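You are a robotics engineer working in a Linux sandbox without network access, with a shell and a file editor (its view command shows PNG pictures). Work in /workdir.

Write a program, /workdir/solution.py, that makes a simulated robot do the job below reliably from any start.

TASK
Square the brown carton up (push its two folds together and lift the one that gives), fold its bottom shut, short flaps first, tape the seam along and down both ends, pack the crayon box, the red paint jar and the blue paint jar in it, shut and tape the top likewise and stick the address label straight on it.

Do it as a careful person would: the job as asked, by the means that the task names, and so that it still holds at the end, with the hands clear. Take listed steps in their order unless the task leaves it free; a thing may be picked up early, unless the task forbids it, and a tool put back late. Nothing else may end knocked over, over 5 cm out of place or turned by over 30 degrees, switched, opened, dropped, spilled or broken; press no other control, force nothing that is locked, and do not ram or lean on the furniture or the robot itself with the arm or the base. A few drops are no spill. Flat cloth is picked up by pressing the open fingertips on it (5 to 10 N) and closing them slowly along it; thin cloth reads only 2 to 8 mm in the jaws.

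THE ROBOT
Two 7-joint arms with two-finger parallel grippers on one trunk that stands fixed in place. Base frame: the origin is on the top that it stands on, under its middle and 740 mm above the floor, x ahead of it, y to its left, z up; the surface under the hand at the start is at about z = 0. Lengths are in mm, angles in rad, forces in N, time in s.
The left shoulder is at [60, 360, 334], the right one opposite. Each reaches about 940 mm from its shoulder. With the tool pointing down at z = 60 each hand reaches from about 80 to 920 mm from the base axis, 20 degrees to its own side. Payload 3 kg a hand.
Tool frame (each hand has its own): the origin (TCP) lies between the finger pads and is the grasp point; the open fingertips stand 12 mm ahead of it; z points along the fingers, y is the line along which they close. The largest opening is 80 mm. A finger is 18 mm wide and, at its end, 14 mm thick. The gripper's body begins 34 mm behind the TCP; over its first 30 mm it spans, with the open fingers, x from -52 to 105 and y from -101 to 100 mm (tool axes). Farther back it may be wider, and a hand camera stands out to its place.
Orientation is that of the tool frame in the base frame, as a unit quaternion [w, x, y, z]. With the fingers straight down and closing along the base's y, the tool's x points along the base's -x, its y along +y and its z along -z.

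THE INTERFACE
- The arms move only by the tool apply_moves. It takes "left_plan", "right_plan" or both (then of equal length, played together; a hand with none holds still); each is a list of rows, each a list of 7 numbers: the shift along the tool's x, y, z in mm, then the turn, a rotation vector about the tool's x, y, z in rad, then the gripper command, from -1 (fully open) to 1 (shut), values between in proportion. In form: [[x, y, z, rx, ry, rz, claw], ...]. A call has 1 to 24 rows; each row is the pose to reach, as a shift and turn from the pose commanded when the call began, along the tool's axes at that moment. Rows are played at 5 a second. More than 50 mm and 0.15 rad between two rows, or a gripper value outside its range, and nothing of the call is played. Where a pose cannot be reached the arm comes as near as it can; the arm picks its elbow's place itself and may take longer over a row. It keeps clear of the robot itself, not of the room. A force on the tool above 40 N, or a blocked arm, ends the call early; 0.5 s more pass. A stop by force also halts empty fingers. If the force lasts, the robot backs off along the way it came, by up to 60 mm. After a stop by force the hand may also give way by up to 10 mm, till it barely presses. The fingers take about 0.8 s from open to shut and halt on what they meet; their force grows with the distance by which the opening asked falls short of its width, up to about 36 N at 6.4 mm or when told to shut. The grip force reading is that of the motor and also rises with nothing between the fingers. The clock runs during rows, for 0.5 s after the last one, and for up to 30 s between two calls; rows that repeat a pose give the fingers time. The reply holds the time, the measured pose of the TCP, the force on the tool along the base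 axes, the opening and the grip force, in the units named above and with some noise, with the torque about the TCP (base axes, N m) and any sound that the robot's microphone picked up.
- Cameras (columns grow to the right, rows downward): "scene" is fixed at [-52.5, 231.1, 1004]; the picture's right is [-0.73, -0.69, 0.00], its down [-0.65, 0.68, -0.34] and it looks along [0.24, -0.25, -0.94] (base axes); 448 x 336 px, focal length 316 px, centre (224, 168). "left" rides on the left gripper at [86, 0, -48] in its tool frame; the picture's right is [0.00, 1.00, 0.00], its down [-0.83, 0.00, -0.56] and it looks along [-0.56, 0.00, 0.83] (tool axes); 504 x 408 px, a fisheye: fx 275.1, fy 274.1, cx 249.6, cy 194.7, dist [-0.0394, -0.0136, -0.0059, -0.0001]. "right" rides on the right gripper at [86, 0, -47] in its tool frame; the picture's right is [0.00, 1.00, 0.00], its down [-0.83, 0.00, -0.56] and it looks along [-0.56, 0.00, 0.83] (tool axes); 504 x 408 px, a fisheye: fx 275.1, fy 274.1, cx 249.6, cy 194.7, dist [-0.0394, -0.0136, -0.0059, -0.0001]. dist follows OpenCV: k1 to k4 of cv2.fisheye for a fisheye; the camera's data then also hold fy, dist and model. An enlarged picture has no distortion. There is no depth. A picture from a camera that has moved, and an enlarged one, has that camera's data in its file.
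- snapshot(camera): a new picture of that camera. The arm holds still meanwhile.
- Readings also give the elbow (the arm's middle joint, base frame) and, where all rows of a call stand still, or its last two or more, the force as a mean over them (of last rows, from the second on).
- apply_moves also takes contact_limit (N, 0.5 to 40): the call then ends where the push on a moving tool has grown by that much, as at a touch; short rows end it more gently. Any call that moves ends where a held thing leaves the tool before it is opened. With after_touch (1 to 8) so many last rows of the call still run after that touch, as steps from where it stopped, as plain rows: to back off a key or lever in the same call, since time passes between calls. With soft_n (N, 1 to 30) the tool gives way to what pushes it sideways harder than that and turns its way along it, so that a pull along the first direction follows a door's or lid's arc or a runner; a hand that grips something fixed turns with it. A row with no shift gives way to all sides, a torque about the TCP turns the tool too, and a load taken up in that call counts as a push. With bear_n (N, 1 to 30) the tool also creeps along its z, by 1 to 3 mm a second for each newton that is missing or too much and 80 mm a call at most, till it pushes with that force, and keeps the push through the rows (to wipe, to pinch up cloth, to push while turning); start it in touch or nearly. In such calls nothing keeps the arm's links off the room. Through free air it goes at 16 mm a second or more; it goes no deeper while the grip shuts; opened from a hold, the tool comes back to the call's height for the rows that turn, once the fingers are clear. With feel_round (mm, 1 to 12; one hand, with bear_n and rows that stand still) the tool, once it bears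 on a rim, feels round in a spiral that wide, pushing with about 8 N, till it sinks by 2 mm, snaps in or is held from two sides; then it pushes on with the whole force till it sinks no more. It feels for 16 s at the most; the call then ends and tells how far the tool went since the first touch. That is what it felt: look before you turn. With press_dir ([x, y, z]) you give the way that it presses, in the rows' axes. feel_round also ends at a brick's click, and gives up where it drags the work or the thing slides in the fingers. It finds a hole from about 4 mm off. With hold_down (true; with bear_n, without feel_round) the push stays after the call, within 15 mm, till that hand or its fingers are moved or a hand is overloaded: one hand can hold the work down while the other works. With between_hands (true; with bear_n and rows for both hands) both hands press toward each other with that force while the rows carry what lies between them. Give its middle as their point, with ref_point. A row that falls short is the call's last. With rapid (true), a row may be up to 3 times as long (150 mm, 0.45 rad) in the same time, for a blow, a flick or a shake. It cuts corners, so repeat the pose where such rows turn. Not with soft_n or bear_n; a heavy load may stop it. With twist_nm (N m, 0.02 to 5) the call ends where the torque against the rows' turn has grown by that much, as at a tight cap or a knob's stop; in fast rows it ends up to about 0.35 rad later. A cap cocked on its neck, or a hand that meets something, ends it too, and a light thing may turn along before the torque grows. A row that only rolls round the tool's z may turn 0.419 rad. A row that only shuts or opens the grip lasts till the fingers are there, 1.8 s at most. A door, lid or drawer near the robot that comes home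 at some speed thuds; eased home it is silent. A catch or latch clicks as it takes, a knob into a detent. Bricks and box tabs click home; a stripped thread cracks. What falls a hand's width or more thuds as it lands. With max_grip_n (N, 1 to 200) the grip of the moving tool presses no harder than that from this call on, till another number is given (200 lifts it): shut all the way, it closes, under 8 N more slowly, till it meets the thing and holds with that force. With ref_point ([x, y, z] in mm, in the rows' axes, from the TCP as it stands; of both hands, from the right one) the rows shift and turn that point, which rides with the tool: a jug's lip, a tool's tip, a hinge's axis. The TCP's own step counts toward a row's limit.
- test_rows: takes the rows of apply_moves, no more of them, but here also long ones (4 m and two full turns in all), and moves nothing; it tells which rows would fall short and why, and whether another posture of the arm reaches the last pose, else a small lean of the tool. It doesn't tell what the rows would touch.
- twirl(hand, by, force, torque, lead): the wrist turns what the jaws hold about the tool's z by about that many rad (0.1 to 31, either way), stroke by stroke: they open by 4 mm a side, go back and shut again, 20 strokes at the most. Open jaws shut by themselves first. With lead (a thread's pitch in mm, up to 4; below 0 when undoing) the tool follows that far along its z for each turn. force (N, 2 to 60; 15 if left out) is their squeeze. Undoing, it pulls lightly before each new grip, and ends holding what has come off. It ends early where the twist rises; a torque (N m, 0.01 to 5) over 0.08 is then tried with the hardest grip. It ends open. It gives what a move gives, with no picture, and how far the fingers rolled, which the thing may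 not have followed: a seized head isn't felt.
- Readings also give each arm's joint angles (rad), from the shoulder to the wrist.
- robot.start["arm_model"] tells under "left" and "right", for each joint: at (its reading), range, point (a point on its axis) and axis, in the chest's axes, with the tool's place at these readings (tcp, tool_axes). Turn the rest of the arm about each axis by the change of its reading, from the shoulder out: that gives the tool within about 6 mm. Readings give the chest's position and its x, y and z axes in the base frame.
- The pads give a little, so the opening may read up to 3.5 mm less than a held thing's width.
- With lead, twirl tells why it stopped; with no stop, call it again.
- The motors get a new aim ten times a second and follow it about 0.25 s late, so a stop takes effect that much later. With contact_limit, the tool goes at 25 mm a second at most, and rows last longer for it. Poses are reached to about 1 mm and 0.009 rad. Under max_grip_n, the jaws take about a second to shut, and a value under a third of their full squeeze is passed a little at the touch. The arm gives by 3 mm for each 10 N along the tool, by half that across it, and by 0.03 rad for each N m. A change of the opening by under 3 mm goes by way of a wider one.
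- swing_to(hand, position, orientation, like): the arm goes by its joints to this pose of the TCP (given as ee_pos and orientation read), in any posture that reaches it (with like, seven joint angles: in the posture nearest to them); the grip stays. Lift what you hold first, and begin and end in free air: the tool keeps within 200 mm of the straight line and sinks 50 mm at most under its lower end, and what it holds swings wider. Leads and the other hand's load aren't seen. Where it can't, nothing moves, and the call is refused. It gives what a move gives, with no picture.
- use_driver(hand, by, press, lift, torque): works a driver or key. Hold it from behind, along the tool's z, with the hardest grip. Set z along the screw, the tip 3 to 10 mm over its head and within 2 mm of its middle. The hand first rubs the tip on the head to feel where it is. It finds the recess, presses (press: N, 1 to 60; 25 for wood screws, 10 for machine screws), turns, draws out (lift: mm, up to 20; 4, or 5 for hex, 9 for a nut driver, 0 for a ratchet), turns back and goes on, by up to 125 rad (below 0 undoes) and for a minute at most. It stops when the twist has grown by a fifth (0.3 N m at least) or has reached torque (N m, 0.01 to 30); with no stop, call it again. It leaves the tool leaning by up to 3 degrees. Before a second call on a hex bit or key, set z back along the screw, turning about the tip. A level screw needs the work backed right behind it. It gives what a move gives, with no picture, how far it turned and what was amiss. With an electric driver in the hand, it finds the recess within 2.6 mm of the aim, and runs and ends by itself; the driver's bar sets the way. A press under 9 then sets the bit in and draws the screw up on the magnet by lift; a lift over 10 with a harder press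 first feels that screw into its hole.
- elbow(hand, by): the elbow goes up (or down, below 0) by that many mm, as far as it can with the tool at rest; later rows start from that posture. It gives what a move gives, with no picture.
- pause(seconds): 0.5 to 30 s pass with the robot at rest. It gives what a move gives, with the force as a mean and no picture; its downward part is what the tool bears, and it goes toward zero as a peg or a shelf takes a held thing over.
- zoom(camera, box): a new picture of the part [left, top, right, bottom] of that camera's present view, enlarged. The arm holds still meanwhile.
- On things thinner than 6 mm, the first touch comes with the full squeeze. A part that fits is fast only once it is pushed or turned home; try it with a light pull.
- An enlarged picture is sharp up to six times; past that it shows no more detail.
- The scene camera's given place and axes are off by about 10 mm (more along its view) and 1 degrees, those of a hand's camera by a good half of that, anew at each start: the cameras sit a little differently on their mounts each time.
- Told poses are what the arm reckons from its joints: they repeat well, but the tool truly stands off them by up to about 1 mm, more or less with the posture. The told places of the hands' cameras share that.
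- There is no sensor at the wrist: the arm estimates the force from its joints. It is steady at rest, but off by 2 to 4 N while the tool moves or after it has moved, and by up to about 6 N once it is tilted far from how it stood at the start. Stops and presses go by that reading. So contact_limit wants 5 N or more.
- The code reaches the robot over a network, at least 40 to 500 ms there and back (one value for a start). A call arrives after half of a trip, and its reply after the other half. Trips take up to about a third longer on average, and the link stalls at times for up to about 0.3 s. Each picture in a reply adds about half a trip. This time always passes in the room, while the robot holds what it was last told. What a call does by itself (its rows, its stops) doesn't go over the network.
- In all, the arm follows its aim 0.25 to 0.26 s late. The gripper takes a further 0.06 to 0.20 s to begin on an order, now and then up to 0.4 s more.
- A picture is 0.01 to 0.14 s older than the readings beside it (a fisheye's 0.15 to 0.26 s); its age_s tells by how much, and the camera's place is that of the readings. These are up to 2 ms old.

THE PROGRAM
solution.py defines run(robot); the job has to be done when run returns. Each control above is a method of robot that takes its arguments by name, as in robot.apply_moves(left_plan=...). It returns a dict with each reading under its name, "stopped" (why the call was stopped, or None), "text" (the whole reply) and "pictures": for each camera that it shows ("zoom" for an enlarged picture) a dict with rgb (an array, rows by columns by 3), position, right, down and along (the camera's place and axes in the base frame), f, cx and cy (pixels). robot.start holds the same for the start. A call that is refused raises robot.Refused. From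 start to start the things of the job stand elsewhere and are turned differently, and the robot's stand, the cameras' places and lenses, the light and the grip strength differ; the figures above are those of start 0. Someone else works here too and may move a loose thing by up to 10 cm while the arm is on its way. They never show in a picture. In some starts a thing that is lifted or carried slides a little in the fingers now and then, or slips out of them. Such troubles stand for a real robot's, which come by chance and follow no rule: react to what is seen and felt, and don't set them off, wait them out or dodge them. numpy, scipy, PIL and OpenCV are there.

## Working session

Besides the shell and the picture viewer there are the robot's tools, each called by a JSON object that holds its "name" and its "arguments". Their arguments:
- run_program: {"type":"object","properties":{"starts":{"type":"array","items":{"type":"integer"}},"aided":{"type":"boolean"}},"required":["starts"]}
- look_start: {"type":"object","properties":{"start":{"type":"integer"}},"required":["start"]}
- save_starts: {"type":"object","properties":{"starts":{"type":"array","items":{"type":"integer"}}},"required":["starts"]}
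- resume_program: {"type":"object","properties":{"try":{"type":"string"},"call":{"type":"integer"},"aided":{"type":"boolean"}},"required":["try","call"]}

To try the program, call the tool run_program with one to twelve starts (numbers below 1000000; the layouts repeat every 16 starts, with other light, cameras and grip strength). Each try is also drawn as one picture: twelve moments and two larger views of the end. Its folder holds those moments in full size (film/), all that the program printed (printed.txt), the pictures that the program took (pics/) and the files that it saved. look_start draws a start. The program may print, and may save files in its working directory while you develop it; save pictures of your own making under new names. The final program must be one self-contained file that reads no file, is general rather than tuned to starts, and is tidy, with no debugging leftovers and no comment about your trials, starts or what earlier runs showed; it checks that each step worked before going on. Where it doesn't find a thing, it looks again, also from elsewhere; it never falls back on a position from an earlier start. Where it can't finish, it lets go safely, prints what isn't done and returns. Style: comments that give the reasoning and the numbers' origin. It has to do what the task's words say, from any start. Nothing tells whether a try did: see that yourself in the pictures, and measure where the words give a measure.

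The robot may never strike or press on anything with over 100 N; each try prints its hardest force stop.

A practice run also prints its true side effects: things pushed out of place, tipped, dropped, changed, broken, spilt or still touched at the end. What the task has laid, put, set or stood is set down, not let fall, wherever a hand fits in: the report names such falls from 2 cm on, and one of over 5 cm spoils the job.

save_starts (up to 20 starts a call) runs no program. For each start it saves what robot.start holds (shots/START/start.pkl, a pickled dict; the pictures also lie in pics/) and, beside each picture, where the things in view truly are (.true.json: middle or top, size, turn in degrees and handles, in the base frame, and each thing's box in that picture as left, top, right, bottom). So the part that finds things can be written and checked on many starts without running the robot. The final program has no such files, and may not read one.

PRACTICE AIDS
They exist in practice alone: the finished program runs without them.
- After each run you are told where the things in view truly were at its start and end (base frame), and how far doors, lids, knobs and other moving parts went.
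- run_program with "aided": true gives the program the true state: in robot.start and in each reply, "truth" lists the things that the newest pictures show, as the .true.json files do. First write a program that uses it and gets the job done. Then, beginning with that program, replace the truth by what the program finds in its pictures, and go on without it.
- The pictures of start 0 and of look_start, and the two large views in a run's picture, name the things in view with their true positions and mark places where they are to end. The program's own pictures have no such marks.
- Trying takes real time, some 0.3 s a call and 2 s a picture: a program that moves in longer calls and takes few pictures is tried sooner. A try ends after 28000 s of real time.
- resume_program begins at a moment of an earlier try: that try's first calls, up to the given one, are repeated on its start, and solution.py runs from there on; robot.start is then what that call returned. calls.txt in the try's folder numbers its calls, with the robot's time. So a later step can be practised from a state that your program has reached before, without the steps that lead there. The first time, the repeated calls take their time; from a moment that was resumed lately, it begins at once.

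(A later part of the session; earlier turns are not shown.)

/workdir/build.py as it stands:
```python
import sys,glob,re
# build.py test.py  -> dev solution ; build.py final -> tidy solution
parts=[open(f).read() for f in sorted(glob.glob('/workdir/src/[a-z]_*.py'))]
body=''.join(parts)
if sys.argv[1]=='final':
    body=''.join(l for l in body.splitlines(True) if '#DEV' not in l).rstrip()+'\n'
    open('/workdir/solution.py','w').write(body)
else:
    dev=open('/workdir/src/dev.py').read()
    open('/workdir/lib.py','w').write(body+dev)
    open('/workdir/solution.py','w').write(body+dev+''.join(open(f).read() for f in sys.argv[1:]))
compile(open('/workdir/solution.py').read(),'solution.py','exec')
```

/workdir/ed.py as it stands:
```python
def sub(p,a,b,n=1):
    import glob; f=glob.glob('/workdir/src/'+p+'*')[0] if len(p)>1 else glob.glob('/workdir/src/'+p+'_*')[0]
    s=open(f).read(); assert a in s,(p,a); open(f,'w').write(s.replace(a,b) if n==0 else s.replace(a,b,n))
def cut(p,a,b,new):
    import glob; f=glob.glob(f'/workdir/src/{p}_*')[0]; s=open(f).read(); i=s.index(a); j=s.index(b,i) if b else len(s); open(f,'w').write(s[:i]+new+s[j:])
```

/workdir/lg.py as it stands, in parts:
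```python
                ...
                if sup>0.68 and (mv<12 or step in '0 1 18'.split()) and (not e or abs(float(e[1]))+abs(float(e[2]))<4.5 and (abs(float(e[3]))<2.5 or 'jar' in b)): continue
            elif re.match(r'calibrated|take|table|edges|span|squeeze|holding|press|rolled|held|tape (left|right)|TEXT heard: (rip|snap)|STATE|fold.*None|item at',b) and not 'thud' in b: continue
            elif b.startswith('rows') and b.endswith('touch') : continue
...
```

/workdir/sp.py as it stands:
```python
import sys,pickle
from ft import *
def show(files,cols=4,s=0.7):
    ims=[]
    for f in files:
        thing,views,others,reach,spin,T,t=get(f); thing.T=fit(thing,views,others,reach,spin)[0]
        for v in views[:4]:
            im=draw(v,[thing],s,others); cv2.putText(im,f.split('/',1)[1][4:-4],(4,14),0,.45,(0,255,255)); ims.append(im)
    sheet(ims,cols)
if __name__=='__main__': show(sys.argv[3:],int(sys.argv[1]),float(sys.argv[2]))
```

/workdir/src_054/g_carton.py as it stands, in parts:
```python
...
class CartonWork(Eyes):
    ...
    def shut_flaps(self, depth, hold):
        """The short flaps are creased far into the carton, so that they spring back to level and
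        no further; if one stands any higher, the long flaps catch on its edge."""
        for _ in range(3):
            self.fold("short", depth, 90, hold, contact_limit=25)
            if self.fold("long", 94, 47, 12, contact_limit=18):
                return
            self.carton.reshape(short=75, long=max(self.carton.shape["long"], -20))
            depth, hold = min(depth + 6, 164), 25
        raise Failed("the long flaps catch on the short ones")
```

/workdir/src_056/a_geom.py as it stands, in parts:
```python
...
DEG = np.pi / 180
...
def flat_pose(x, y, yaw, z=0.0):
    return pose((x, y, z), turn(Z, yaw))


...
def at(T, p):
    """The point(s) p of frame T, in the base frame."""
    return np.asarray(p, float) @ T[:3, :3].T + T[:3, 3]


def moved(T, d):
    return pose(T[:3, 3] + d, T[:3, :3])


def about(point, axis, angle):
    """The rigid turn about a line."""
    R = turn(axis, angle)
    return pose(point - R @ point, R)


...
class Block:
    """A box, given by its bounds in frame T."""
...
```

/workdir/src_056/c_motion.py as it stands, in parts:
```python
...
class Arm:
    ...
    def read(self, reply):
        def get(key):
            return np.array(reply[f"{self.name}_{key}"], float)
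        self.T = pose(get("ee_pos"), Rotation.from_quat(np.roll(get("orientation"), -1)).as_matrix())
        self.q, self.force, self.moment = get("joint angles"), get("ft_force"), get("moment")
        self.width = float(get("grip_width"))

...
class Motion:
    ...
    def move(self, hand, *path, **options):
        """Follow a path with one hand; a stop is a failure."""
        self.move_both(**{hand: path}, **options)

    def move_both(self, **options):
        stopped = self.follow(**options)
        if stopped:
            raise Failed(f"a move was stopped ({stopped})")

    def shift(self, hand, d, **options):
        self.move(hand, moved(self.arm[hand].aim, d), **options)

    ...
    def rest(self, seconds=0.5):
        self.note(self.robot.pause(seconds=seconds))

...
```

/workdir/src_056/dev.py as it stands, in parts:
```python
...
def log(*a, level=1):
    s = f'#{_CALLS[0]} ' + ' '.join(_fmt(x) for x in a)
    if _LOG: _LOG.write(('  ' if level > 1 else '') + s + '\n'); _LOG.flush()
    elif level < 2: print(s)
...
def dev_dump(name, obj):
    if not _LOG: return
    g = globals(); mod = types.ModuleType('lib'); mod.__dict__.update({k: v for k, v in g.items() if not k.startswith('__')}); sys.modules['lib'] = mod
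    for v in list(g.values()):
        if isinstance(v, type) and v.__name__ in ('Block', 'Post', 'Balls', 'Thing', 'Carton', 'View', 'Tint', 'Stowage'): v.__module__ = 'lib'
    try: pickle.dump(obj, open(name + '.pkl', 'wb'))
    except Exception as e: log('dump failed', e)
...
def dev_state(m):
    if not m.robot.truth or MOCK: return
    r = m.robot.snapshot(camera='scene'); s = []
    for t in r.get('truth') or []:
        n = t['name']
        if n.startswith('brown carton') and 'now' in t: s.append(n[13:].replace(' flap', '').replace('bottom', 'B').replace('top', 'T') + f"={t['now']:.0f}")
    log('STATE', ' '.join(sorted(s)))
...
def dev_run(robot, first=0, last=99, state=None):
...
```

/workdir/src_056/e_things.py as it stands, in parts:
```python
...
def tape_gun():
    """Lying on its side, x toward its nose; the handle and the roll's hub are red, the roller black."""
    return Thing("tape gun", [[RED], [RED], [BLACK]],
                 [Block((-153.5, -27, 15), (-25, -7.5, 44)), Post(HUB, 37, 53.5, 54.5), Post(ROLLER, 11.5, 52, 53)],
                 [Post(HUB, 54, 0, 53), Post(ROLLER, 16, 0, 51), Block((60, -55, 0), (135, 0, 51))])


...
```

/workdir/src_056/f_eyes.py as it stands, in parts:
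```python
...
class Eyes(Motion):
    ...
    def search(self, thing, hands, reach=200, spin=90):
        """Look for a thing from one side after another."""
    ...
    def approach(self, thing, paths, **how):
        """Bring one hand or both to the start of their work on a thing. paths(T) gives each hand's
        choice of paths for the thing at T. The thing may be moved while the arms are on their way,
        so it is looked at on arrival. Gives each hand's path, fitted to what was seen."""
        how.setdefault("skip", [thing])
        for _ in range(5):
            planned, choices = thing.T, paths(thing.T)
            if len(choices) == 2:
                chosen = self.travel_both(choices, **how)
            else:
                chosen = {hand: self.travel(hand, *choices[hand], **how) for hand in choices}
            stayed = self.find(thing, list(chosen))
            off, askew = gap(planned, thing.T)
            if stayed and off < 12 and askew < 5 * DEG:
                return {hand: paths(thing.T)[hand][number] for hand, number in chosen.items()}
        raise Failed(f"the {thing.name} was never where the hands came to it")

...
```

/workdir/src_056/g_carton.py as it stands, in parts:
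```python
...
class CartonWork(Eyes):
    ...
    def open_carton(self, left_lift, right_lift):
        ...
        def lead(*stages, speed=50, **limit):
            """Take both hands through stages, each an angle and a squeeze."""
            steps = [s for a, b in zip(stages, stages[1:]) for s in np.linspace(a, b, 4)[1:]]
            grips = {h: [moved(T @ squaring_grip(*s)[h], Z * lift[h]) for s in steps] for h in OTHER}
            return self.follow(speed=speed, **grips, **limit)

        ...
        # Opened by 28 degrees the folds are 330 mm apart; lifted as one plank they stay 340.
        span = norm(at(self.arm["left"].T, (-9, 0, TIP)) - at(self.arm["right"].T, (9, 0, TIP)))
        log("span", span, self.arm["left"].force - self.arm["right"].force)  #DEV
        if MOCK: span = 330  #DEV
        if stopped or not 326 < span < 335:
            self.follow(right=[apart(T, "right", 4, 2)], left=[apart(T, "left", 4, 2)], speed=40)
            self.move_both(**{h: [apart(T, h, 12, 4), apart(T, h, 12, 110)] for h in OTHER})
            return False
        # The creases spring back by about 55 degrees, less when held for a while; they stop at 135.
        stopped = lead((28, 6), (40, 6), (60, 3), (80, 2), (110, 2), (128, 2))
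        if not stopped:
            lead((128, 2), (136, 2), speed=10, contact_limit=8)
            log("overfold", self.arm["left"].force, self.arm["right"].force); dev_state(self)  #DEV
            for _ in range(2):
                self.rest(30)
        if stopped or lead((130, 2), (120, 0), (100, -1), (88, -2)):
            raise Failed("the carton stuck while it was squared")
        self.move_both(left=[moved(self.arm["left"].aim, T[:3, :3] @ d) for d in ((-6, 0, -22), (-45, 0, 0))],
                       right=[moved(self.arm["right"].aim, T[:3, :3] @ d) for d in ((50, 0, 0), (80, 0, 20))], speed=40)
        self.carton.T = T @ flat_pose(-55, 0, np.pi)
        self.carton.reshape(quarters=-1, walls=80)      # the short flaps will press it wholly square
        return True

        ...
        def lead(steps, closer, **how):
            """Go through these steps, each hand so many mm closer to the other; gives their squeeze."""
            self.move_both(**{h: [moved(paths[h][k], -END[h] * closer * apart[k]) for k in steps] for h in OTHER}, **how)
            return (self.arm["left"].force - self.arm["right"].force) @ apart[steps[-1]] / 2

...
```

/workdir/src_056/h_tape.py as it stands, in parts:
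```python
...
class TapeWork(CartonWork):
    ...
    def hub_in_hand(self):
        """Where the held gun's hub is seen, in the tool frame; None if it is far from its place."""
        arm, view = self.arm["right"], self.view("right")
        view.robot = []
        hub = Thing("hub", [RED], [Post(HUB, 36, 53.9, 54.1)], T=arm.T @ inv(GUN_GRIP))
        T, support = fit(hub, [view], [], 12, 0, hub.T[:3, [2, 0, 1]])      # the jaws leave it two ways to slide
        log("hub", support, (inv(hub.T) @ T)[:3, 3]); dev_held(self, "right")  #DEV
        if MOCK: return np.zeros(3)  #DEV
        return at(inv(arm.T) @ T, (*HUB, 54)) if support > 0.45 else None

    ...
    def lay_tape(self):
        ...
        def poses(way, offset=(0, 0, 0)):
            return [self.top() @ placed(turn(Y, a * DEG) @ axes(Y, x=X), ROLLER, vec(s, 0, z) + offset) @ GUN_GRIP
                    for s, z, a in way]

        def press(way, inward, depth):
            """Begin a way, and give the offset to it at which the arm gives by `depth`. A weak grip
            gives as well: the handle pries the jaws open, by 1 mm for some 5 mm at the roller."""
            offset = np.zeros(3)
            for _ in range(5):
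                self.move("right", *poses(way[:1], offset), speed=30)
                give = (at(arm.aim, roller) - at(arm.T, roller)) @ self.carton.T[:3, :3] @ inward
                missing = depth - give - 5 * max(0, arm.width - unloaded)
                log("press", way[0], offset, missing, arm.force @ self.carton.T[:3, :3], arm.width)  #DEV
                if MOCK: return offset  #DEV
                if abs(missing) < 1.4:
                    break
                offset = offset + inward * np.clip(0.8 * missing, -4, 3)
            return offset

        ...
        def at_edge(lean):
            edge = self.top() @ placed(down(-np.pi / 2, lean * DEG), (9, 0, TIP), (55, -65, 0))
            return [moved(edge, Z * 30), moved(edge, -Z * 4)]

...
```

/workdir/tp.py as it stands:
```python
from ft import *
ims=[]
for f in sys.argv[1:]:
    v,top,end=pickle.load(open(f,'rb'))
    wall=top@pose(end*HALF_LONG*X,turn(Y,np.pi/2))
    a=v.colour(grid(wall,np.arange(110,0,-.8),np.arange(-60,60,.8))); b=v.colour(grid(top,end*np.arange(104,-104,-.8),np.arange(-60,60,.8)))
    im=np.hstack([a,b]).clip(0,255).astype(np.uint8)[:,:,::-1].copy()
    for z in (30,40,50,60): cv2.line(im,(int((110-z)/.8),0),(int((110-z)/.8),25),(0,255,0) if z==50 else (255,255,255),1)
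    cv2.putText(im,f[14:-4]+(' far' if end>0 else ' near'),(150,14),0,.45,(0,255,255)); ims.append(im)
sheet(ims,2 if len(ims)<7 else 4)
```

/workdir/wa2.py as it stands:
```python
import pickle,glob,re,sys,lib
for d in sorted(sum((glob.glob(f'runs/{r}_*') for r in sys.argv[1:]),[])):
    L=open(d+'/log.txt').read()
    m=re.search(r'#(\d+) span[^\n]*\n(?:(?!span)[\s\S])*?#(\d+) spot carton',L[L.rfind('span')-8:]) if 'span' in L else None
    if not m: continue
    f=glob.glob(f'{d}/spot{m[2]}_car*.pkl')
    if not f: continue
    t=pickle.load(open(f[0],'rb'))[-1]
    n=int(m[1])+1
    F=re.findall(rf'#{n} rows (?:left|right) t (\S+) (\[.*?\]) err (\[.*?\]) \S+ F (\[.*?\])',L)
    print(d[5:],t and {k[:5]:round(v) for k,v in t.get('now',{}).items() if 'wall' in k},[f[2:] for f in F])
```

```bash
cd /workdir && sed -i "s/|tape (left|right)|/|tape (left|right|-?1)|hub 0.[789]|lie|walls|overfold|sound .True True True True True|/" lg.py && python3 lg.py 056 0 0 442 | cut -c1-150 | awk '/start3$/{print; s=1; next} /==/{s=0} {print}' ; python3 lg.py 056 1 | grep -E "==|s14 (take|held|label|spot)|s2 STATE|s3 (walls|squeeze)" | cut -c1-130 | head -60
```

```text
== runs/056_start12
74 s3 place [460.0 -145.0] 109.0 -4.31
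74 s3 place [452.0 -145.0] 109.0 -8.28
186 s5 refused right [-1.97 0.40 1.46 2.61 1.80 -0.27 -0.29] it found no way there; nothing moved
186 s5 refused right [-1.98 0.43 1.40 2.61 1.86 -0.30 -0.43] it found no way there; nothing moved
186 s5 refused right [-1.98 0.43 1.49 2.62 1.71 -0.29 -0.19] it found no way there; nothing moved
189 s5 refused right [-1.76 0.58 1.04 2.53 -1.67 -0.33 -1.89] it found no way there; nothing moved
189 s5 refused right [-1.79 0.42 0.96 2.63 -1.80 -0.24 -1.79] it found no way there; nothing moved
210 s5 spot carton 30 sup 0.97 [497.2 -168.6] 125.8 moved 32.4 ERR [0.77 -0.86] 1.19 z 119.0 tilt 90
210 s6 place [443.0 -226.0] 108.0 1.47
339 s12 place [460.0 -145.0] 104.0 -7.24
339 s12 place [452.0 -145.0] 104.0 -9.99
357 s13 swing right [462.6 -618.8 252.4] q [-0.90 -0.02 0.68 2.64 1.31 -0.45 -0.71] off 0.39 None
423 s13 spot carton 30 sup 0.86 [467.0 -168.0] 110.2 moved 12.0 ERR [0.64 0.30] -0.16 z 50.0 tilt 90
428 s14 swing left [206.2 -1.60 675.3] q [1.48 -0.81 -0.26 2.13 0.14 1.11 0.30] off 0.52 None
== runs/056_start17
34 s1 choices right 53 (-4 room0@(6, 16)/37)
54 s2 spot carton 16 sup 0.94 [465.5 -245.8] -97.6 moved 13.2
79 s3 place [460.0 -145.0] 109.0 2.97
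129 s5 swing right [447.5 -745.0 248.8] q [-0.88 0.02 -0.02 2.42 -1.50 0.10 -2.11] off 0.38 None
136 s5 hub 0.41 [0.75 0.00 -1.25]
153 s5 FAILED the tape gun slid in the fingers tape > lay_tape
171 s5 rows right t 441.3 [210.0 -577.0 31.9] err [-0.71 -0.33 0.90] 0.01 F [1.00 -0.90 4.30] w 22.2 q [-2.35 0.64 1.10 2.73 2.29 -0.07 -0.65] row 10 
178 s5 refused right [-0.90 -0.10 0.77 2.76 0.75 0.14 0.18] it found no way there; nothing moved
223 s5 refused right [0.91 -0.57 -1.55 2.61 1.87 -0.13 -0.28] it found no way there; nothing moved
301 s8 spot crayon box 16 sup 0.87 [287.5 73.3] 18.2 moved 2.92 ERR [-1.55 3.35] 0.83 z 17.0
336 s10 spot carton 16 sup 0.71 [448.2 -238.5] 108.7 moved 12.1 ERR [4.18 -1.68] -0.72 z 50.0 tilt 90
438 s13 refused right [-2.38 -0.15 1.28 2.84 -2.11 -0.48 -2.14] it found no way there; nothing moved
442 s13 refused right [-1.05 -0.40 0.11 2.41 -1.83 -0.13 -1.92] it found no way there; nothing moved
== runs/056_start22
74 s3 place [460.0 -145.0] 109.0 3.00
101 s4 spot carton 16 sup 0.78 [450.0 -140.0] 107.8 moved 5.39 ERR [-5.70 0.25] 1.23 z 119.0 tilt 90
286 s10 spot carton 16 sup 0.64 [445.0 -232.2] 108.5 moved 6.54 ERR [1.66 -0.55] 0.52 z 50.0 tilt 90
387 s13 refused right [-2.18 -0.14 1.18 2.34 -1.82 -0.03 -1.16] it found no way there; nothing moved
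414 s14 swing left [88.2 203.5 536.2] q [1.43 -1.25 0.02 2.43 -0.05 1.86 1.21] off 0.83 None
425 s14 refused left [2.21 -1.08 0.09 2.24 -0.77 2.10 0.94] it found no way there; nothing moved
== runs/056_start26
45 s1 spot leaflet 16 sup 0.72 [515.2 -838.4] -89.7 moved 3.38 ERR [-3.38 -1.23] -0.35 z 133.0
76 s3 place [460.0 -145.0] 109.0 2.98
== runs/056_start3
43 s1 spot leaflet 16 sup 0.67 [511.2 -833.8] -90.1 moved 3.94 ERR [0.20 0.75] 0.14 z 133.0
75 s3 place [460.0 -145.0] 109.0 2.97
128 s5 spot tape gun 16 sup 0.52 [137.2 -550.4] 15.4 moved 0.67 ERR [-0.37 -0.49] 0.61 z 29.0
128 s5 spot tape gun 130 sup 0.52 [137.2 -550.4] 15.4 moved 0.67 ERR [-0.36 -0.49] 0.61 z 29.0
133 s5 spot tape gun 200 sup 0.68 [136.1 -549.1] 16.4 moved 1.26 ERR [0.32 -2.10] -0.42 z 29.0
137 s5 spot tape gun 16 sup 0.52 [137.0 -550.7] 15.4 moved 1.83 ERR [-0.07 -0.31] 0.61 z 29.0
137 s5 spot tape gun 130 sup 0.52 [137.0 -550.7] 15.4 moved 1.83 ERR [-0.06 -0.31] 0.61 z 29.0
146 s5 spot tape gun 16 sup 0.52 [137.4 -550.2] 15.7 moved 1.61 ERR [-0.63 -0.63] 0.31 z 29.0
146 s5 spot tape gun 130 sup 0.52 [137.2 -550.2] 15.5 moved 1.41 ERR [-0.41 -0.71] 0.46 z 29.0
156 s5 spot tape gun 16 sup 0.60 [136.4 -551.8] 16.0 moved 2.48 ERR [0.77 0.57] 0.02 z 29.0
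156 s5 spot tape gun 130 sup 0.65 [136.7 -551.8] 16.0 moved 2.55 ERR [0.54 0.64] 0.02 z 29.0
416 s13 spot tape gun 16 sup 0.54 [137.4 -550.5] 14.2 moved 1.43 ERR [0.97 -2.80] 1.78 z 29.0
416 s13 spot tape gun 130 sup 0.54 [137.4 -550.5] 14.2 moved 1.42 ERR [0.99 -2.80] 1.78 z 29.0
435 s14 swing left [99.0 159.3 568.5] q [2.04 -1.12 0.17 2.52 -0.86 1.93 1.04] off 0.53 None
442 s14 rows left t 982.6 [-31.2 116.8 94.6] err [-47.6 -18.4 -97.9] 0.01 F [-0.50 2.30 7.60] w 0.20 q [2.14 0.16 0.12 2.69 -0.62 1.16 1.52] row 3 (le
442 s14 FAILED a move was stopped (row 3 (left hand): the held thing left the tool stick_label > move > move_both
== runs/056_start31
76 s3 place [460.0 -145.0] 109.0 2.92
103 s4 spot carton 16 sup 0.69 [457.2 -143.8] 112.0 moved 5.40 ERR [0.35 5.52] -3.02 z 119.0 tilt 90
392 s13 refused right [0.52 -0.65 -1.54 2.71 2.37 -0.31 -0.67] it found no way there; nothing moved
426 s14 swing left [-86.9 305.9 564.8] q [2.73 -0.56 0.50 2.31 -0.70 2.65 1.72] off 0.88 None
== runs/056_start12
70 s2 STATE back wall=45 left wall=135 right wall=135
87 s3 walls 80
91 s3 squeeze 3 7.53
92 s3 squeeze 3 11.2
433 s14 spot label 16 sup 0.91 [20.8 163.8] 0.00 moved 2.06 ERR [1.20 1.20] 0.00 z 75.0
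436 s14 take label 0.30
437 s14 held label [46.8 -0.11 84.8] -90.0 44 w 0.30
445 s14 spot carton 16 sup 0.79 [466.0 -166.8] 110.4 moved 1.60 ERR [-0.88 -0.21] -0.44 z 50.0 tilt 90
447 s14 held label [47.0 -1.30 84.0] -159.0 50 w 0.30
463 s14 spot label 30 sup 0.93 [429.7 -180.2] -69.9 moved 1.70 ERR [-0.66 1.62] -0.11 z 100.0
463 s14 label (1.70 0.01)
== runs/056_start17
75 s2 STATE back wall=45 left wall=135 right wall=135
91 s3 walls 80
93 s3 squeeze 0 7.42
94 s3 squeeze 0 8.16
471 s14 spot label 16 sup 0.93 [8.16 146.8] 12.6 moved 0.56 ERR [0.10 1.17] 0.44 z 75.0
474 s14 take label 0.40
475 s14 held label [46.0 1.19 85.3] -77.0 44 w 0.40
488 s14 spot carton 16 sup 0.82 [458.2 -147.0] 104.7 moved 1.27 ERR [1.26 -1.11] -0.72 z 50.0 tilt 90
490 s14 held label [45.4 -0.22 85.9] -165.0 50 w 0.40
506 s14 spot label 30 sup 0.93 [421.1 -156.0] -75.6 moved 1.43 ERR [-1.73 1.39] 0.62 z 100.0 tilt 1
506 s14 label (1.43 0.01)
== runs/056_start22
70 s2 STATE back wall=45 left wall=135 right wall=135
88 s3 walls 77
90 s3 squeeze 0 9.01
91 s3 squeeze 0 7.90
419 s14 spot label 16 sup 0.92 [22.1 164.8] 0.33 moved 0.50 ERR [-0.14 0.20] -0.33 z 75.0
422 s14 take label 0.40
423 s14 held label [44.5 -0.53 85.6] -90.0 44 w 0.40
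434 s14 spot carton 16 sup 0.91 [461.0 -147.0] 104.5 moved 1.00 ERR [1.33 -0.86] 0.46 z 50.0 tilt 90
436 s14 held label [46.5 -2.17 85.4] -166.0 50 w 0.40
452 s14 spot label 30 sup 0.92 [420.3 -156.2] -77.0 moved 4.88 ERR [-0.53 2.88] -0.04 z 100.0 tilt 1
452 s14 label (4.88 0.03)
== runs/056_start26
72 s2 STATE back wall=45 left wall=135 right wall=135
90 s3 walls 71
92 s3 squeeze 0 6.95
93 s3 squeeze 0 7.44
423 s14 spot label 16 sup 0.95 [7.16 148.4] -15.0 moved 0.35 ERR [-0.30 0.52] -0.01 z 75.0
426 s14 take label 0.30
427 s14 held label [46.0 1.08 85.3] -105.0 44 w 0.30
435 s14 spot carton 16 sup 0.85 [462.4 -145.2] 104.7 moved 0.90 ERR [0.72 1.75] -0.69 z 50.0 tilt 90
437 s14 held label [47.3 0.73 84.6] -165.0 50 w 0.30
453 s14 spot label 30 sup 0.92 [427.1 -154.6] -75.0 moved 0.50 ERR [-1.86 -0.62] -0.02 z 100.0
453 s14 label (0.50 0.01)
== runs/056_start3
71 s2 STATE back wall=45 left wall=135 right wall=135
88 s3 walls 71
90 s3 squeeze 0 7.13
91 s3 squeeze 0 8.00
439 s14 spot label 16 sup 0.93 [7.58 129.4] 21.5 moved 1.03 ERR [0.25 -0.50] 0.51 z 75.0
447 s14 spot label 16 sup 0.04 [7.58 113.9] 18.2 moved 15.5 ERR [-200.2 26.8] 7.84 z -740.0
447 s14 spot label 130 sup -0.00 [53.8 22.4] -2.20 moved 116.5 ERR [-246.7 45.2] 28.2 z -740.0
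454 s14 spot label 200 sup 0.44 [-78.1 204.2] 91.1 moved 113.7 ERR [-124.9 115.4] 24.9 z -740.0
457 s14 spot label 200 sup 0.19 [-78.3 110.4] 92.1 moved 88.0 ERR [-29.1 113.8] 23.9 z -740.0
460 s14 spot label 200 sup 0.17 [-75.8 103.1] 84.6 moved 87.4 ERR [-36.8 112.3] 31.4 z -740.0
463 s14 spot label 200 sup 0.27 [-77.1 60.6] 92.5 moved 109.1 ERR [21.3 113.1] 23.5 z -740.0
```

```bash
cd /workdir; python3 wa2.py 056 | cut -c1-60; python3 lg.py 056_start12 2 160 186 | grep -v "TEXT heard: rip\|choices" | sed -E 's/ q \[.*\]//; s/ t [0-9.]+//' | cut -c1-125; python3 lg.py 056 1 | grep "spot carton 30" | cut -c1-90
```

```text
056_start12 {'back ': 101, 'left ': 79, 'right': 79} [('[-0.
056_start17 {'back ': 102, 'right': 78, 'left ': 78} [('[-0.
056_start22 {'back ': 107, 'left ': 73, 'right': 73} [('[0.1
056_start26 {'back ': 110, 'left ': 70, 'right': 70} [('[-0.
056_start3 {'back ': 109, 'left ': 71, 'right': 71} [('[0.20
056_start31 {'back ': 103, 'left ': 77, 'right': 77} [('[-0.
== runs/056_start12
160 s rows right [547.6 -402.6 255.0] err [0.12 -2.90 -0.32] 0.02 F [0.90 -5.00 -1.00] w 21.9 None
160 s press (-108 -34 50) [0.00 0.00 0.00] 1.79 [-5.01 0.85 -1.00] 21.9
161 s rows right [547.1 -401.9 255.6] err [0.11 -3.55 0.28] 0.02 F [0.90 -5.80 -0.60] w 21.9 None
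161 s press (-108 -34 50) [1.43 0.00 0.00] 0.80 [-5.76 1.13 -0.60] 21.9
162 s rows right [524.4 -337.9 351.0] err [-0.68 -0.13 0.22] 0.01 F [-0.80 -0.90 -1.50] w 21.9 None
162 s rolled (-99 17 72) [-97.5 1.66 17.2] [-0.57 1.06 -1.50] (rip)
163 s rows right [518.6 -323.2 350.3] err [-0.95 -0.73 2.87] 0.02 F [-1.30 -1.10 6.90] w 21.9 None
163 s press (-93 8 76) [0.00 0.00 0.00] -0.64 [-0.59 1.60 6.90] 21.9
164 s rows right [487.9 -238.6 362.8] err [-1.02 -0.84 3.51] 0.02 F [-0.80 -2.00 10.2] w 21.9 None
164 s rolled (-40 8 88) [-38.4 -1.04 12.0] [-1.61 1.43 10.2] (rip rip)
165 s rows left [508.9 -89.3 214.9] err [0.22 0.01 0.62] 0.00 F [-0.60 2.10 2.60] w 69.5 None
166 s swing left [508.5 -89.1 214.5] off 0.01 None
167 s rows left [508.9 -89.0 183.7] err [0.22 0.31 3.42] 0.00 F [-2.90 2.30 11.1] w 69.5 None
167 s holding [-2.90 2.30 11.1]
168 s rows right [425.0 -62.6 345.6] err [-0.31 -0.72 2.36] 0.03 F [-1.90 -1.60 8.80] w 22.2 None
169 s rows right [371.9 84.0 280.0] err [-0.58 -0.20 -0.16] 0.00 F [-3.10 -1.60 -1.10] w 21.9 None
170 s rows right [369.1 91.3 267.1] err [-0.49 -0.90 0.00] 0.01 F [-2.40 -1.10 -2.20] w 21.9 None
170 s rolled (120 -8 155) [120.0 1.47 -8.98] [-0.22 2.63 -2.20] (rip rip rip rip rip)
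171 s rows right [372.6 81.4 267.0] err [-1.07 0.48 -0.10] 0.01 F [-3.00 0.80 -2.80] w 21.9 None
171 s press (108 -8 155) [0.00 0.00 0.00] 5.02 [1.77 2.55 -2.80] 21.9
172 s rows right [372.2 79.7 268.0] err [-2.49 1.60 0.90] 0.02 F [-4.20 3.40 -2.90] w 21.9 None
172 s press (108 -8 155) [-3.00 0.00 0.00] 2.18 [4.63 2.79 -2.90] 21.9
173 s rows right [374.0 77.0 267.5] err [-1.28 0.54 0.40] 0.01 F [-3.00 1.40 -2.20] w 21.9 None
173 s press (108 -8 155) [-4.75 0.00 0.00] 4.61 [2.34 2.35 -2.20] 21.9
174 s rows right [374.5 75.5 267.3] err [-1.80 1.87 0.20] 0.02 F [-5.40 3.80 -2.00] w 21.9 None
174 s press (108 -8 155) [-7.75 0.00 0.00] 2.56 [5.41 3.79 -2.00] 21.9
175 s rows right [375.9 71.8 267.5] err [-1.10 0.09 0.40] 0.01 F [-4.90 0.30 -2.20] w 21.9 None
175 s press (108 -8 155) [-9.80 0.00 0.00] 5.20 [1.95 4.51 -2.20] 21.9
176 s rows right [376.7 70.2 234.2] err [-1.32 1.31 1.10] 0.01 F [-4.90 2.50 -1.00] w 21.9 None
176 s rolled (108 -42 155) [98.3 1.82 -42.9] [4.02 3.76 -1.00] (rip)
177 s rows right [387.5 38.8 269.6] err [-1.29 -0.30 0.52] 0.01 F [-2.20 -0.20 -2.10] w 21.9 None
178 s TEXT heard: snap
178 s rows right [392.3 26.2 281.0] err [-1.43 0.75 0.12] 0.01 F [-3.60 0.80 -2.10] w 21.9 None
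179 s rows right [374.9 74.5 288.0] err [-0.87 -0.60 0.12] 0.00 F [-1.10 -1.20 -1.80] w 21.9 None
180 s rows left [508.3 -89.4 214.6] err [-0.38 -0.09 0.32] 0.00 F [-0.10 1.30 -0.80] w 69.5 None
181 s swing left [549.1 215.4 297.5] off 0.06 None
182 s swing left [400.0 480.4 400.6] off 0.01 None
182 s sound (True True True True True)
183 s swing right [489.3 74.4 390.0] off 0.01 None
184 s swing right [632.6 -186.1 337.0] off 0.05 None
185 s swing right [585.9 -480.3 246.7] off 0.04 None
186 s swing right [502.7 -516.8 181.8] off 0.05 None
186 s refused right [-1.97 0.40 1.46 2.61 1.80 -0.27 -0.29] it found no way there; nothing moved
186 s refused right [-1.97 0.40 1.46 2.61 1.80 -0.27 -0.29] it found no way there; nothing moved
186 s refused right [-1.98 0.43 1.40 2.61 1.86 -0.30 -0.43] it found no way there; nothing moved
186 s refused right [-1.98 0.43 1.49 2.62 1.71 -0.29 -0.19] it found no way there; nothing moved
210 s5 spot carton 30 sup 0.97 [497.2 -168.6] 125.8 moved 32.4 ERR [0.77 -0.86] 1.19 z 119
423 s13 spot carton 30 sup 0.86 [467.0 -168.0] 110.2 moved 12.0 ERR [0.64 0.30] -0.16 z 50
239 s5 spot carton 30 sup 0.97 [451.4 -143.1] 105.0 moved 2.83 ERR [1.18 0.07] 0.00 z 119.
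460 s13 spot carton 30 sup 0.89 [459.5 -146.7] 103.9 moved 0.71 ERR [1.33 0.19] 0.13 z 50.
190 s5 spot carton 30 sup 0.98 [447.7 -142.8] 104.1 moved 0.56 ERR [0.18 -0.30] 0.89 z 119
408 s13 spot carton 30 sup 0.97 [461.0 -146.0] 104.4 moved 0.56 ERR [0.36 -0.61] 0.60 z 50
197 s5 spot carton 30 sup 0.97 [453.6 -147.0] 105.8 moved 1.38 ERR [1.61 0.19] -0.84 z 119
413 s13 spot carton 30 sup 0.85 [461.9 -146.0] 104.7 moved 2.97 ERR [1.32 1.08] -0.69 z 50
216 s5 spot carton 30 sup 0.98 [461.2 -146.4] 110.3 moved 10.6 ERR [-1.14 0.16] -0.29 z 11
429 s13 spot carton 30 sup 0.98 [462.9 -144.8] 104.8 moved 2.38 ERR [-0.50 1.04] 0.18 z 50
191 s5 spot carton 30 sup 0.97 [449.9 -142.8] 106.0 moved 0.91 ERR [-1.24 0.22] 0.03 z 119
410 s13 spot carton 30 sup 0.97 [462.0 -145.6] 105.1 moved 2.35 ERR [-0.36 0.10] -0.09 z 5
```

```bash
cd /workdir; cat src/d_view.py | sed -n '/^class Outline/,$p'; cat hd.py; python3 sp.py 2 1 runs/056_start3/spot128_tap16.pkl && cp v/m.png v/m1.png; python3 tp.py runs/056_start12/tape210_*.pkl; cp v/m.png v/m2.png; ls runs/056_start17/held*; python3 hd.py runs/056_start17/held137.pkl; cp v/m.png v/m3.png; python3 mont.py v/m.png 2 1 v/m1.png v/m3.png
```

```text
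class Outline:
    """Where a thing stands out from what lies behind it in a view: points, and the way out at each."""

    def __init__(self, thing, view, others):
        eye = view.T[:3, 3]
        points, ways, owners = thing.edges(2 + thing.size() / 40)
        across, distance = np.cross(ways, unit(points - eye)), norm(points - eye)
        out = unit(across)
        depths = np.array([thing.entry(eye, unit(points + s * out - eye), thing.marked) - distance
                           for s in (-0.3, 0.3, -5, 5)])
        inner, outer, well_in, well_out = depths < 40
        out[outer] *= -1
        keep = (inner != outer) & ~np.where(outer, well_in, well_out) & (depths[:2].min(0) > -8)
        for p in (points - 2 * out, points + 2 * out):
            keep &= view.sees(p, others)
        keep &= thing.entry(eye, unit(points - eye), thing.plain) > distance - 3
        self.view, self.image = view, view.logarithms()
        self.tints = (np.ones((len(thing.marked), 1, 1)) * thing.tints)[owners[keep]].astype(np.float32)
        self.points, self.out = points[keep], out[keep]
        self.weight = norm(across[keep])        # an edge seen from its end counts for little
        self.pixel_size = distance[keep, None] / view.f[0]

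    def contrast(self, moves, depth):
        """For each rigid move (n,4,4) of the thing and each point: by how much one of its tints is
        stronger `depth` mm inside the outline than outside it."""
        side = self.out * np.maximum(depth, 1.5 * self.pixel_size)
        inside, outside = (p @ moves[:, :3, :3].transpose(0, 2, 1) + moves[:, None, :3, 3]
                           for p in (self.points - side, self.points + side))
        values = [cv2.remap(self.image, self.view.pixel(p).astype(np.float32), None, cv2.INTER_LINEAR,
                            borderValue=[np.nan] * 4) for p in (inside, outside)]
        return (self.tints @ np.nan_to_num(values[0] - values[1]).transpose(1, 2, 0)).max(1).T


def fit(thing, views, others, reach, spin, plane=np.eye(3)):
    """Shift the thing by up to `reach` mm along the x and y of `plane`, and turn it by up to `spin`
    about its z, to where its outline fits the views best; the search goes from coarse to fine.
    Gives that pose and its support: the share of the outline that is seen there, counted in the
    direction where it is least, so that a long edge alone can't vouch for a thing."""
    thing = copy.copy(thing)

    def outlines():
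        return [o for o in (Outline(thing, view, others) for view in views) if len(o.points)]

    def moves(x):
        M = np.tile(np.eye(4), (len(x), 1, 1))
        M[:, :3, :3] = turn(plane[:, 2], x[:, 2:] / radius)
        M[:, :3, 3] = middle - M[:, :3, :3] @ middle + x[:, :2] @ plane[:, :2].T
        return M

    def scores(x, depth):
        return np.concatenate([sum(np.tanh(o.contrast(moves(x[k:k + 2000]), depth)) @ o.weight for o in shown)
                               for k in range(0, len(x), 2000)])

    radius = norm(thing.edges(15)[0] - thing.middle()).mean()
    coarse = min(max(reach / 8, 2), radius / 5, 10)
    for step, last, span in ((coarse, 2, (reach, reach, spin * radius)), (1, 0.25, (4, 4, 4 * bool(spin)))):
        shown, middle = outlines(), thing.middle()
        if not shown:
            return thing.T, 0.0
        counts = np.ceil(vec(*span) / step).astype(int)
        x = step * np.array(list(itertools.product(*[range(-n, n + 1) for n in counts])))
        around = np.array(list(itertools.product(*[(-1, 0, 1) if n else (0,) for n in counts])))
        while step > last:
            x, step = x[np.argsort(-scores(x, step))[:30]], step / 2
            x = np.unique((x[:, None] + step * around).reshape(-1, 3).round(3), axis=0)
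        thing.T = moves(x)[scores(x, step).argmax()] @ thing.T
    shown, freedoms = outlines(), 3 if spin else 2
    seen, all_of_it = np.zeros((freedoms, freedoms)), np.eye(freedoms) / 2  # half a point's worth of doubt
    for o in shown:
        lever = np.cross(plane[:, 2], o.points - thing.middle()) / radius
        J = np.column_stack([o.out @ plane[:, :2], (o.out * lever).sum(1)])[:, :freedoms]
        found = np.any([o.contrast(np.eye(4)[None], depth)[0] > 0.5 for depth in (2, 2 + thing.size() / 80)], 0)
        seen, all_of_it = seen + J.T * o.weight * found @ J, all_of_it + J.T * o.weight @ J
    return thing.T, eigvalsh(seen, all_of_it)[0]


from ft import *
ims=[]
for f in sys.argv[1:]:
    th,v,T,t=pickle.load(open(f,'rb')); th=NEW[th.name](th); th.T=T; tool=v.told@inv(MOUNT); v.robot=[Block((-22,-101,-96),(22,101,-29),tool)]
    pl=tool[:3,:3][:,[2,0,1]]
    for reach,spin in ((16,10),(60,30)):
        th.T=T; F,s=fit(th,[v],[],reach,spin*DEG,pl); D=inv(T)@F
        print(f[5:],th.name,round(s,2),D[:3,3],rotvec(D[:3,:3])/DEG,'true',t and at(inv(T),t['centre']),t and t['tilt'])
    th.T=F; ims.append(draw(v,[th],.6))
sheet(ims,4)
runs/056_start17/held137.pkl
runs/056_start17/held153.pkl
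runs/056_start17/held174.pkl
runs/056_start17/held193.pkl
runs/056_start17/held307.pkl
runs/056_start17/held322.pkl
runs/056_start17/held337.pkl
runs/056_start17/held399.pkl
runs/056_start17/held415.pkl
runs/056_start17/held475.pkl
runs/056_start17/held490.pkl
056_start17/held137.pkl tape gun 0.32 [ 4.06 -0.   -8.13] [-0.   -7.77  0.  ] true [ 0.28 -2.86 28.63] 1
056_start17/held137.pkl tape gun 0.32 [  6.34  -0.   -10.31] [ -0.   -11.51   0.  ] true [ 0.28 -2.86 28.63] 1
```

View /workdir/v/m.png

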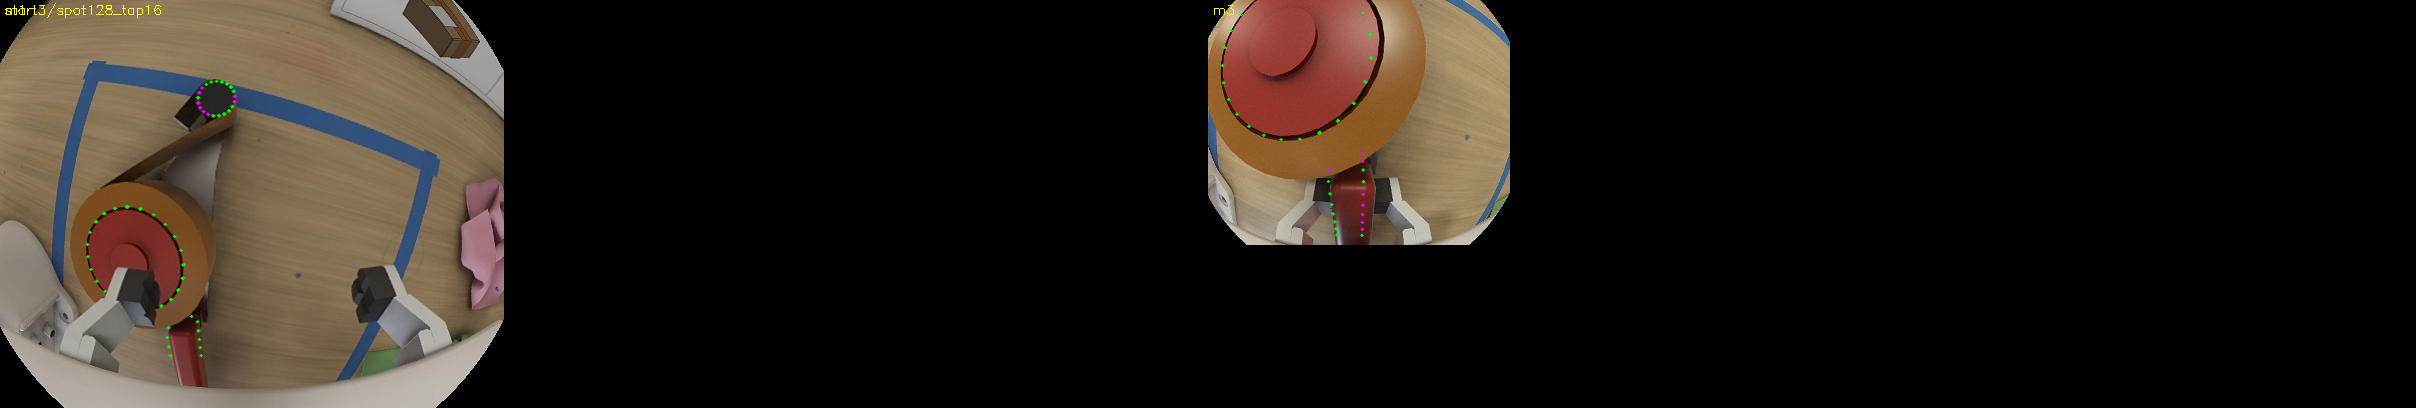

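View /workdir/v/m2.png

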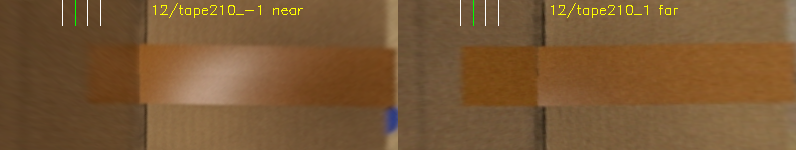

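```bash
cd /workdir && cat > rs.py <<'E'
import sys,re,base64,zlib,os
# rs.py RUN_startN FIRST LAST [extra.py]: dev build that resumes at a step; prints the call to resume at
run,first,last=sys.argv[1],int(sys.argv[2]),int(sys.argv[3])
b=base64.b64encode(zlib.compress(open(f'runs/{run}/step{first}.pkl','rb').read())).decode()
extra=open(sys.argv[4]).read() if len(sys.argv)>4 else ''
open('t/res.py','w').write(f"import base64,zlib\n{extra}\ndef run(robot):\n    dev_dump('x',0)\n    dev_run(robot,{first},{last},zlib.decompress(base64.b64decode('{b}')))\n")
os.system('python3 build.py t/res.py')
print('call',re.search(rf'#(\d+) STEP {first} ',open(f'runs/{run}/log.txt').read())[1])
E
python3 - <<'E'
from ed import *
cut('g','''        # The creases spring back by about 55''','''        self.carton.T = T @ flat_pose(-55''','''        # The creases spring back by about 55 degrees, so they are bent on to their stop at 135.
        stopped = lead((28, 6), (40, 6), (60, 3), (80, 2), (110, 2), (128, 2))
        if not stopped:
            lead((128, 2), (136, 2), speed=10, contact_limit=8)
            self.rest(30)
        for a, b in (((130, 2), (120, 0)), ((120, 0), (100, -1)), ((100, -1), (92, -1)), ((92, -1), (86, -1))):
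            lead(a, b); log(b, self.arm["left"].force, self.arm["right"].force); dev_state(self)
        # The tube now leans on the left hand, which lowers it about its crease on the table.
        lowered = [about(at(T, (30, 0, 4)), T[:3, 1], -a * DEG) @ self.arm["left"].aim for a in (5, 9, 12.5)]
        self.shift("right", T[:3, :3] @ (50, 0, 0), speed=40); dev_state(self)
        self.move("left", *lowered, speed=30); dev_state(self)
        self.shift("left", T[:3, :3] @ (-25, 0, 0), speed=20); dev_state(self)
        self.move_both(left=[moved(self.arm["left"].aim, T[:3, :3] @ (-20, 0, 50))], right=[moved(self.arm["right"].aim, T[:3, :3] @ (30, 0, 20))])
        self.rest(20); dev_state(self)
''')
sub('e','''Block((60, -55, 0), (135, 0, 51))])''','''Block((60, -55, 0), (135, 0, 51))], enough=0.42)''')
sub('e','''the handle and the roll's hub are red, the roller black."""''','''the handle and the roll's hub are red. The roller is
    black, and hardly shows where it lies over a dark mark."""''')
sub('h','if support > 0.45 else None','if support > 0.2 else None')
sub('h','''return [moved(edge, Z * 30), moved(edge, -Z * 4)]''','''return [moved(edge, Z * 30), moved(edge, -Z * 7.5)]     # 17 N, or the gun turns the carton''')
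sub('h','''            for _ in range(5):
                self.move("right", *poses(way[:1], offset), speed=30)''','''            for _ in range(3):
                self.move("right", *poses(way[:1], offset), speed=30)''')
sub('h','np.clip(0.8 * missing, -4, 3)','np.clip(0.8 * missing, -4, 2.5)')
E
python3 rs.py 056_start26 2 2
```

```text
call 45
```

{"name": "resume_program", "arguments": {"try": "056_start26", "call": 45, "aided": true}}

```text
start 26: the program ran to its end; ended at 236 s after 51 calls; force stops 0; side effects: none; picture: runs/057_start26/film.png
truly, at the start (base frame, mm): crayon box middle [214.0, 38.0, 17.0], turned -86.0 degrees; brown carton inside top [50.0, -184.0, 74.0], turned -86.0 degrees; paint jar middle [300.0, 84.0, 26.0], turned -89.0 degrees; paint jar middle [301.0, -6.0, 26.0], turned -89.0 degrees; address label middle [7.0, 149.0, 75.0], turned -105.0 degrees; carton leaflet middle [514.0, -176.0, 133.0], turned -97.0 degrees; red tape gun middle [172.0, -545.0, 29.0], turned 16.0 degrees
truly, at the end (base frame, mm): brown carton middle [475.0, -183.0, 2.0], turned -91.0 degrees; crayon box middle [214.0, 38.0, 17.0], turned -86.0 degrees; brown carton inside top [433.0, -182.0, 74.0], turned -91.0 degrees; paint jar middle [300.0, 84.0, 26.0], turned -89.0 degrees; paint jar middle [301.0, -6.0, 26.0], turned -89.0 degrees; address label middle [7.0, 149.0, 75.0], turned -105.0 degrees; brown carton right bottom flap middle [393.0, -293.0, 73.0], turned to -0.0 degrees (shut 90.0, open 0.0); brown carton back bottom flap middle [391.0, -201.0, 144.0], turned to 0.0 degrees (shut 90.0, open 0.0); brown carton right wall middle [473.0, -295.0, 73.0], turned to 81.8 degrees (shut 90.0, open 0.0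); brown carton back wall middle [474.0, -203.0, 144.0], turned to 98.2 degrees (shut 90.0, open 0.0); purple painting shirt middle [370.0, 541.0, 6.0], its own corners (two of the hem, then the upper outer ends) [[203.0, 310.0, 8.0], [536.0, 310.0, 3.0], [621.0, 655.0, 3.0], [118.0, 655.0, 8.0]], the middle of its top edge [370.0, 744.0, 6.0], 100% lying open; brown carton right top flap middle [553.0, -296.0, 73.0], turned to -0.0 degrees (shut 90.0, open 0.0); orange painting shirt middle [330.0, 541.0, 2.0], its own corners (two of the hem, then the upper outer ends) [[163.0, 310.0, 2.0], [497.0, 310.0, 2.0], [582.0, 656.0, 2.0], [77.0, 656.0, 3.0]], the middle of its top edge [330.0, 744.0, 2.0], 100% lying open; brown carton back top flap middle [558.0, -204.0, 144.0], turned to 0.0 degrees (shut 90.0, open 0.0); red tape gun middle [172.0, -545.0, 29.0], turned 16.0 degrees
truly, parts that move: brown carton back top flap turns from 90 (shut) to 0 (open) degrees: 0 at the start, 0 to 0 on the way, 0 at the end; brown carton right top flap turns from 90 (shut) to 0 (open) degrees: -0 at the start, -0 to -0 on the way, -0 at the end; brown carton front top flap turns from 90 (shut) to 0 (open) degrees: 0 at the start, 0 to 0.1 on the way, 0 at the end; brown carton left top flap turns from 90 (shut) to 0 (open) degrees: 0 at the start, 0 to 0.4 on the way, 0.3 at the end; brown carton back wall turns from 90 (shut) to 0 (open) degrees: 178 at the start, 45 to 178 on the way, 98.2 at the end; brown carton left wall turns from 90 (shut) to 0 (open) degrees: 2 at the start, 2 to 135 on the way, 81.8 at the end; brown carton back bottom flap turns from 90 (shut) to 0 (open) degrees: 0 at the start, 0 to 0 on the way, 0 at the end; brown carton left bottom flap turns from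 90 (shut) to 0 (open) degrees: 0 at the start, 0 to 0 on the way, 0 at the end
```

```bash
cd /workdir && ls runs | tail -1; python3 lg.py 057 1 | sed -E 's/ (back|right) wall=[0-9]+//g' | cut -c1-150 | tail -22
```

```text
057_start26
2 s2 STEP 2 square the carton clock 0 real 0 cpu 0
6 s2 spot carton 16 sup 0.98 [96.5 -251.2] -86.4 moved 2.80 ERR [-0.39 -0.08] 0.40 z 2.00
8 s2 rows left t 109.8 [150.0 -138.2 22.6] err [0.52 -0.50 13.2] 0.00 F [0.50 -1.10 0.80] w 80.1 q [1.23 0.51 0.13 2.33 -0.21 0.30 -0.75] row 6 (left 
13 s2 spot carton 16 sup 0.96 [474.5 -243.5] -91.7 moved 7.38 ERR [0.49 -0.54] -0.32 z 2.00
17 s2 swing right [469.0 -433.3 127.2] q [-0.24 0.06 0.00 2.61 0.54 0.62 0.90] off 0.22 None
19 s2 spot carton 16 sup 0.98 [474.5 -245.3] -91.4 moved 1.75 ERR [-1.27 -0.29] -0.56 z 2.00
21 s2 rows left t 137.5 [479.7 -55.9 13.6] err [0.45 0.39 7.07] 0.00 F [0.10 1.80 1.70] w 50.0 q [0.75 0.66 0.04 2.09 0.36 0.29 -1.15] row 8 (left han
21 s2 table left -0.16 [0.10 1.80 1.70]
22 s2 rows right t 139.7 [469.4 -435.2 14.4] err [-0.32 0.30 6.89] 0.01 F [0.20 -1.00 1.70] w 50.0 q [-0.28 0.41 0.09 2.52 0.80 0.38 0.63] row 8 (righ
22 s2 table right -0.15 [0.20 -1.00 1.70]
24 s2 edges [-169.0 1.87 3.22] [169.6 0.99 10.0] [-0.50 53.8 4.30]
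25 s2 span 330.9 [-1.80 22.1 -0.60]
30 s2 (120 0) [1.00 1.40 1.80] [0.60 -2.50 1.00]
31 s2 STATE left wall=118
32 s2 (100 -1) [0.70 2.70 1.00] [1.00 -1.50 1.20]
33 s2 STATE left wall=97
34 s2 (92 -1) [0.10 2.60 1.10] [0.20 -2.10 1.70]
35 s2 STATE
36 s2 (86 -1) [-0.40 2.40 1.20] [-0.80 -2.10 4.50]
37 s2 STATE left wall=83
39 s2 STATE left wall=82
51 s2 DONE 236.2 real 133 cpu 22
```

```bash
cd /workdir && for s in 12 17 22 26 31; do n=$(grep -m1 "take label" runs/056_start$s/log.txt | cut -d' ' -f1 | tr -d '#'); grep -h "#$((n-2)) rows" runs/056_start$s/log.txt | cut -c1-110; done; grep -h "left the tool\|thud" runs/05[3-6]*/log.txt | sed -E 's/ q \[.*\]//' | cut -c1-190; grep -l "left the tool" runs/*/log.txt | tr '\n' ' '; python3 hd.py runs/056_start12/held447.pkl runs/056_start12/held437.pkl runs/056_start22/held436.pkl >/dev/null
```

```text
  #434 rows left t 971.6 [-21.8 158.8 82.2] err [-0.74 0.24 0.28] 0.00 F [-0.40 -1.40 1.10] w 24.1 q [2.18 0.2
  #472 rows left t 1042.1 [-33.3 135.0 82.2] err [-0.32 -0.47 -0.32] 0.00 F [-1.00 2.40 -2.90] w 24.2 q [2.21 
  #420 rows left t 941.9 [-19.4 159.3 81.7] err [0.28 -0.02 -0.22] 0.00 F [-1.10 -2.10 -0.10] w 24.2 q [2.09 0
  #424 rows left t 917.8 [-34.4 153.8 81.8] err [0.23 -0.38 -0.12] 0.00 F [0.50 0.30 0.80] w 24.0 q [2.19 0.22
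  #421 rows left t 902.0 [-21.5 160.2 81.8] err [0.04 0.56 -0.12] 0.00 F [1.80 -1.90 0.70] w 23.8 q [2.07 0.22
#386 TEXT heard: thud
#380 TEXT heard: thud
#380 swing right [231.2 -572.1 132.3] off 0.03 stopped (right hand): the held thing left the tool
#171 rows right t 441.3 [210.0 -577.0 31.9] err [-0.71 -0.33 0.90] 0.01 F [1.00 -0.90 4.30] w 22.2 stopped in row 10 (right hand): the held thing left the tool
#442 rows left t 982.6 [-31.2 116.8 94.6] err [-47.6 -18.4 -97.9] 0.01 F [-0.50 2.30 7.60] w 0.20 stopped in row 3 (left hand): the held thing left the tool
#442 FAILED a move was stopped (stopped in row 3 (left hand): the held thing left the tool stick_label > move > move_both
runs/025_start14/log.txt runs/040_start14/log.txt runs/043_start14/log.txt runs/045_start14/log.txt runs/054_start22/log.txt runs/056_start17/log.txt runs/056_start3/log.txt 
```

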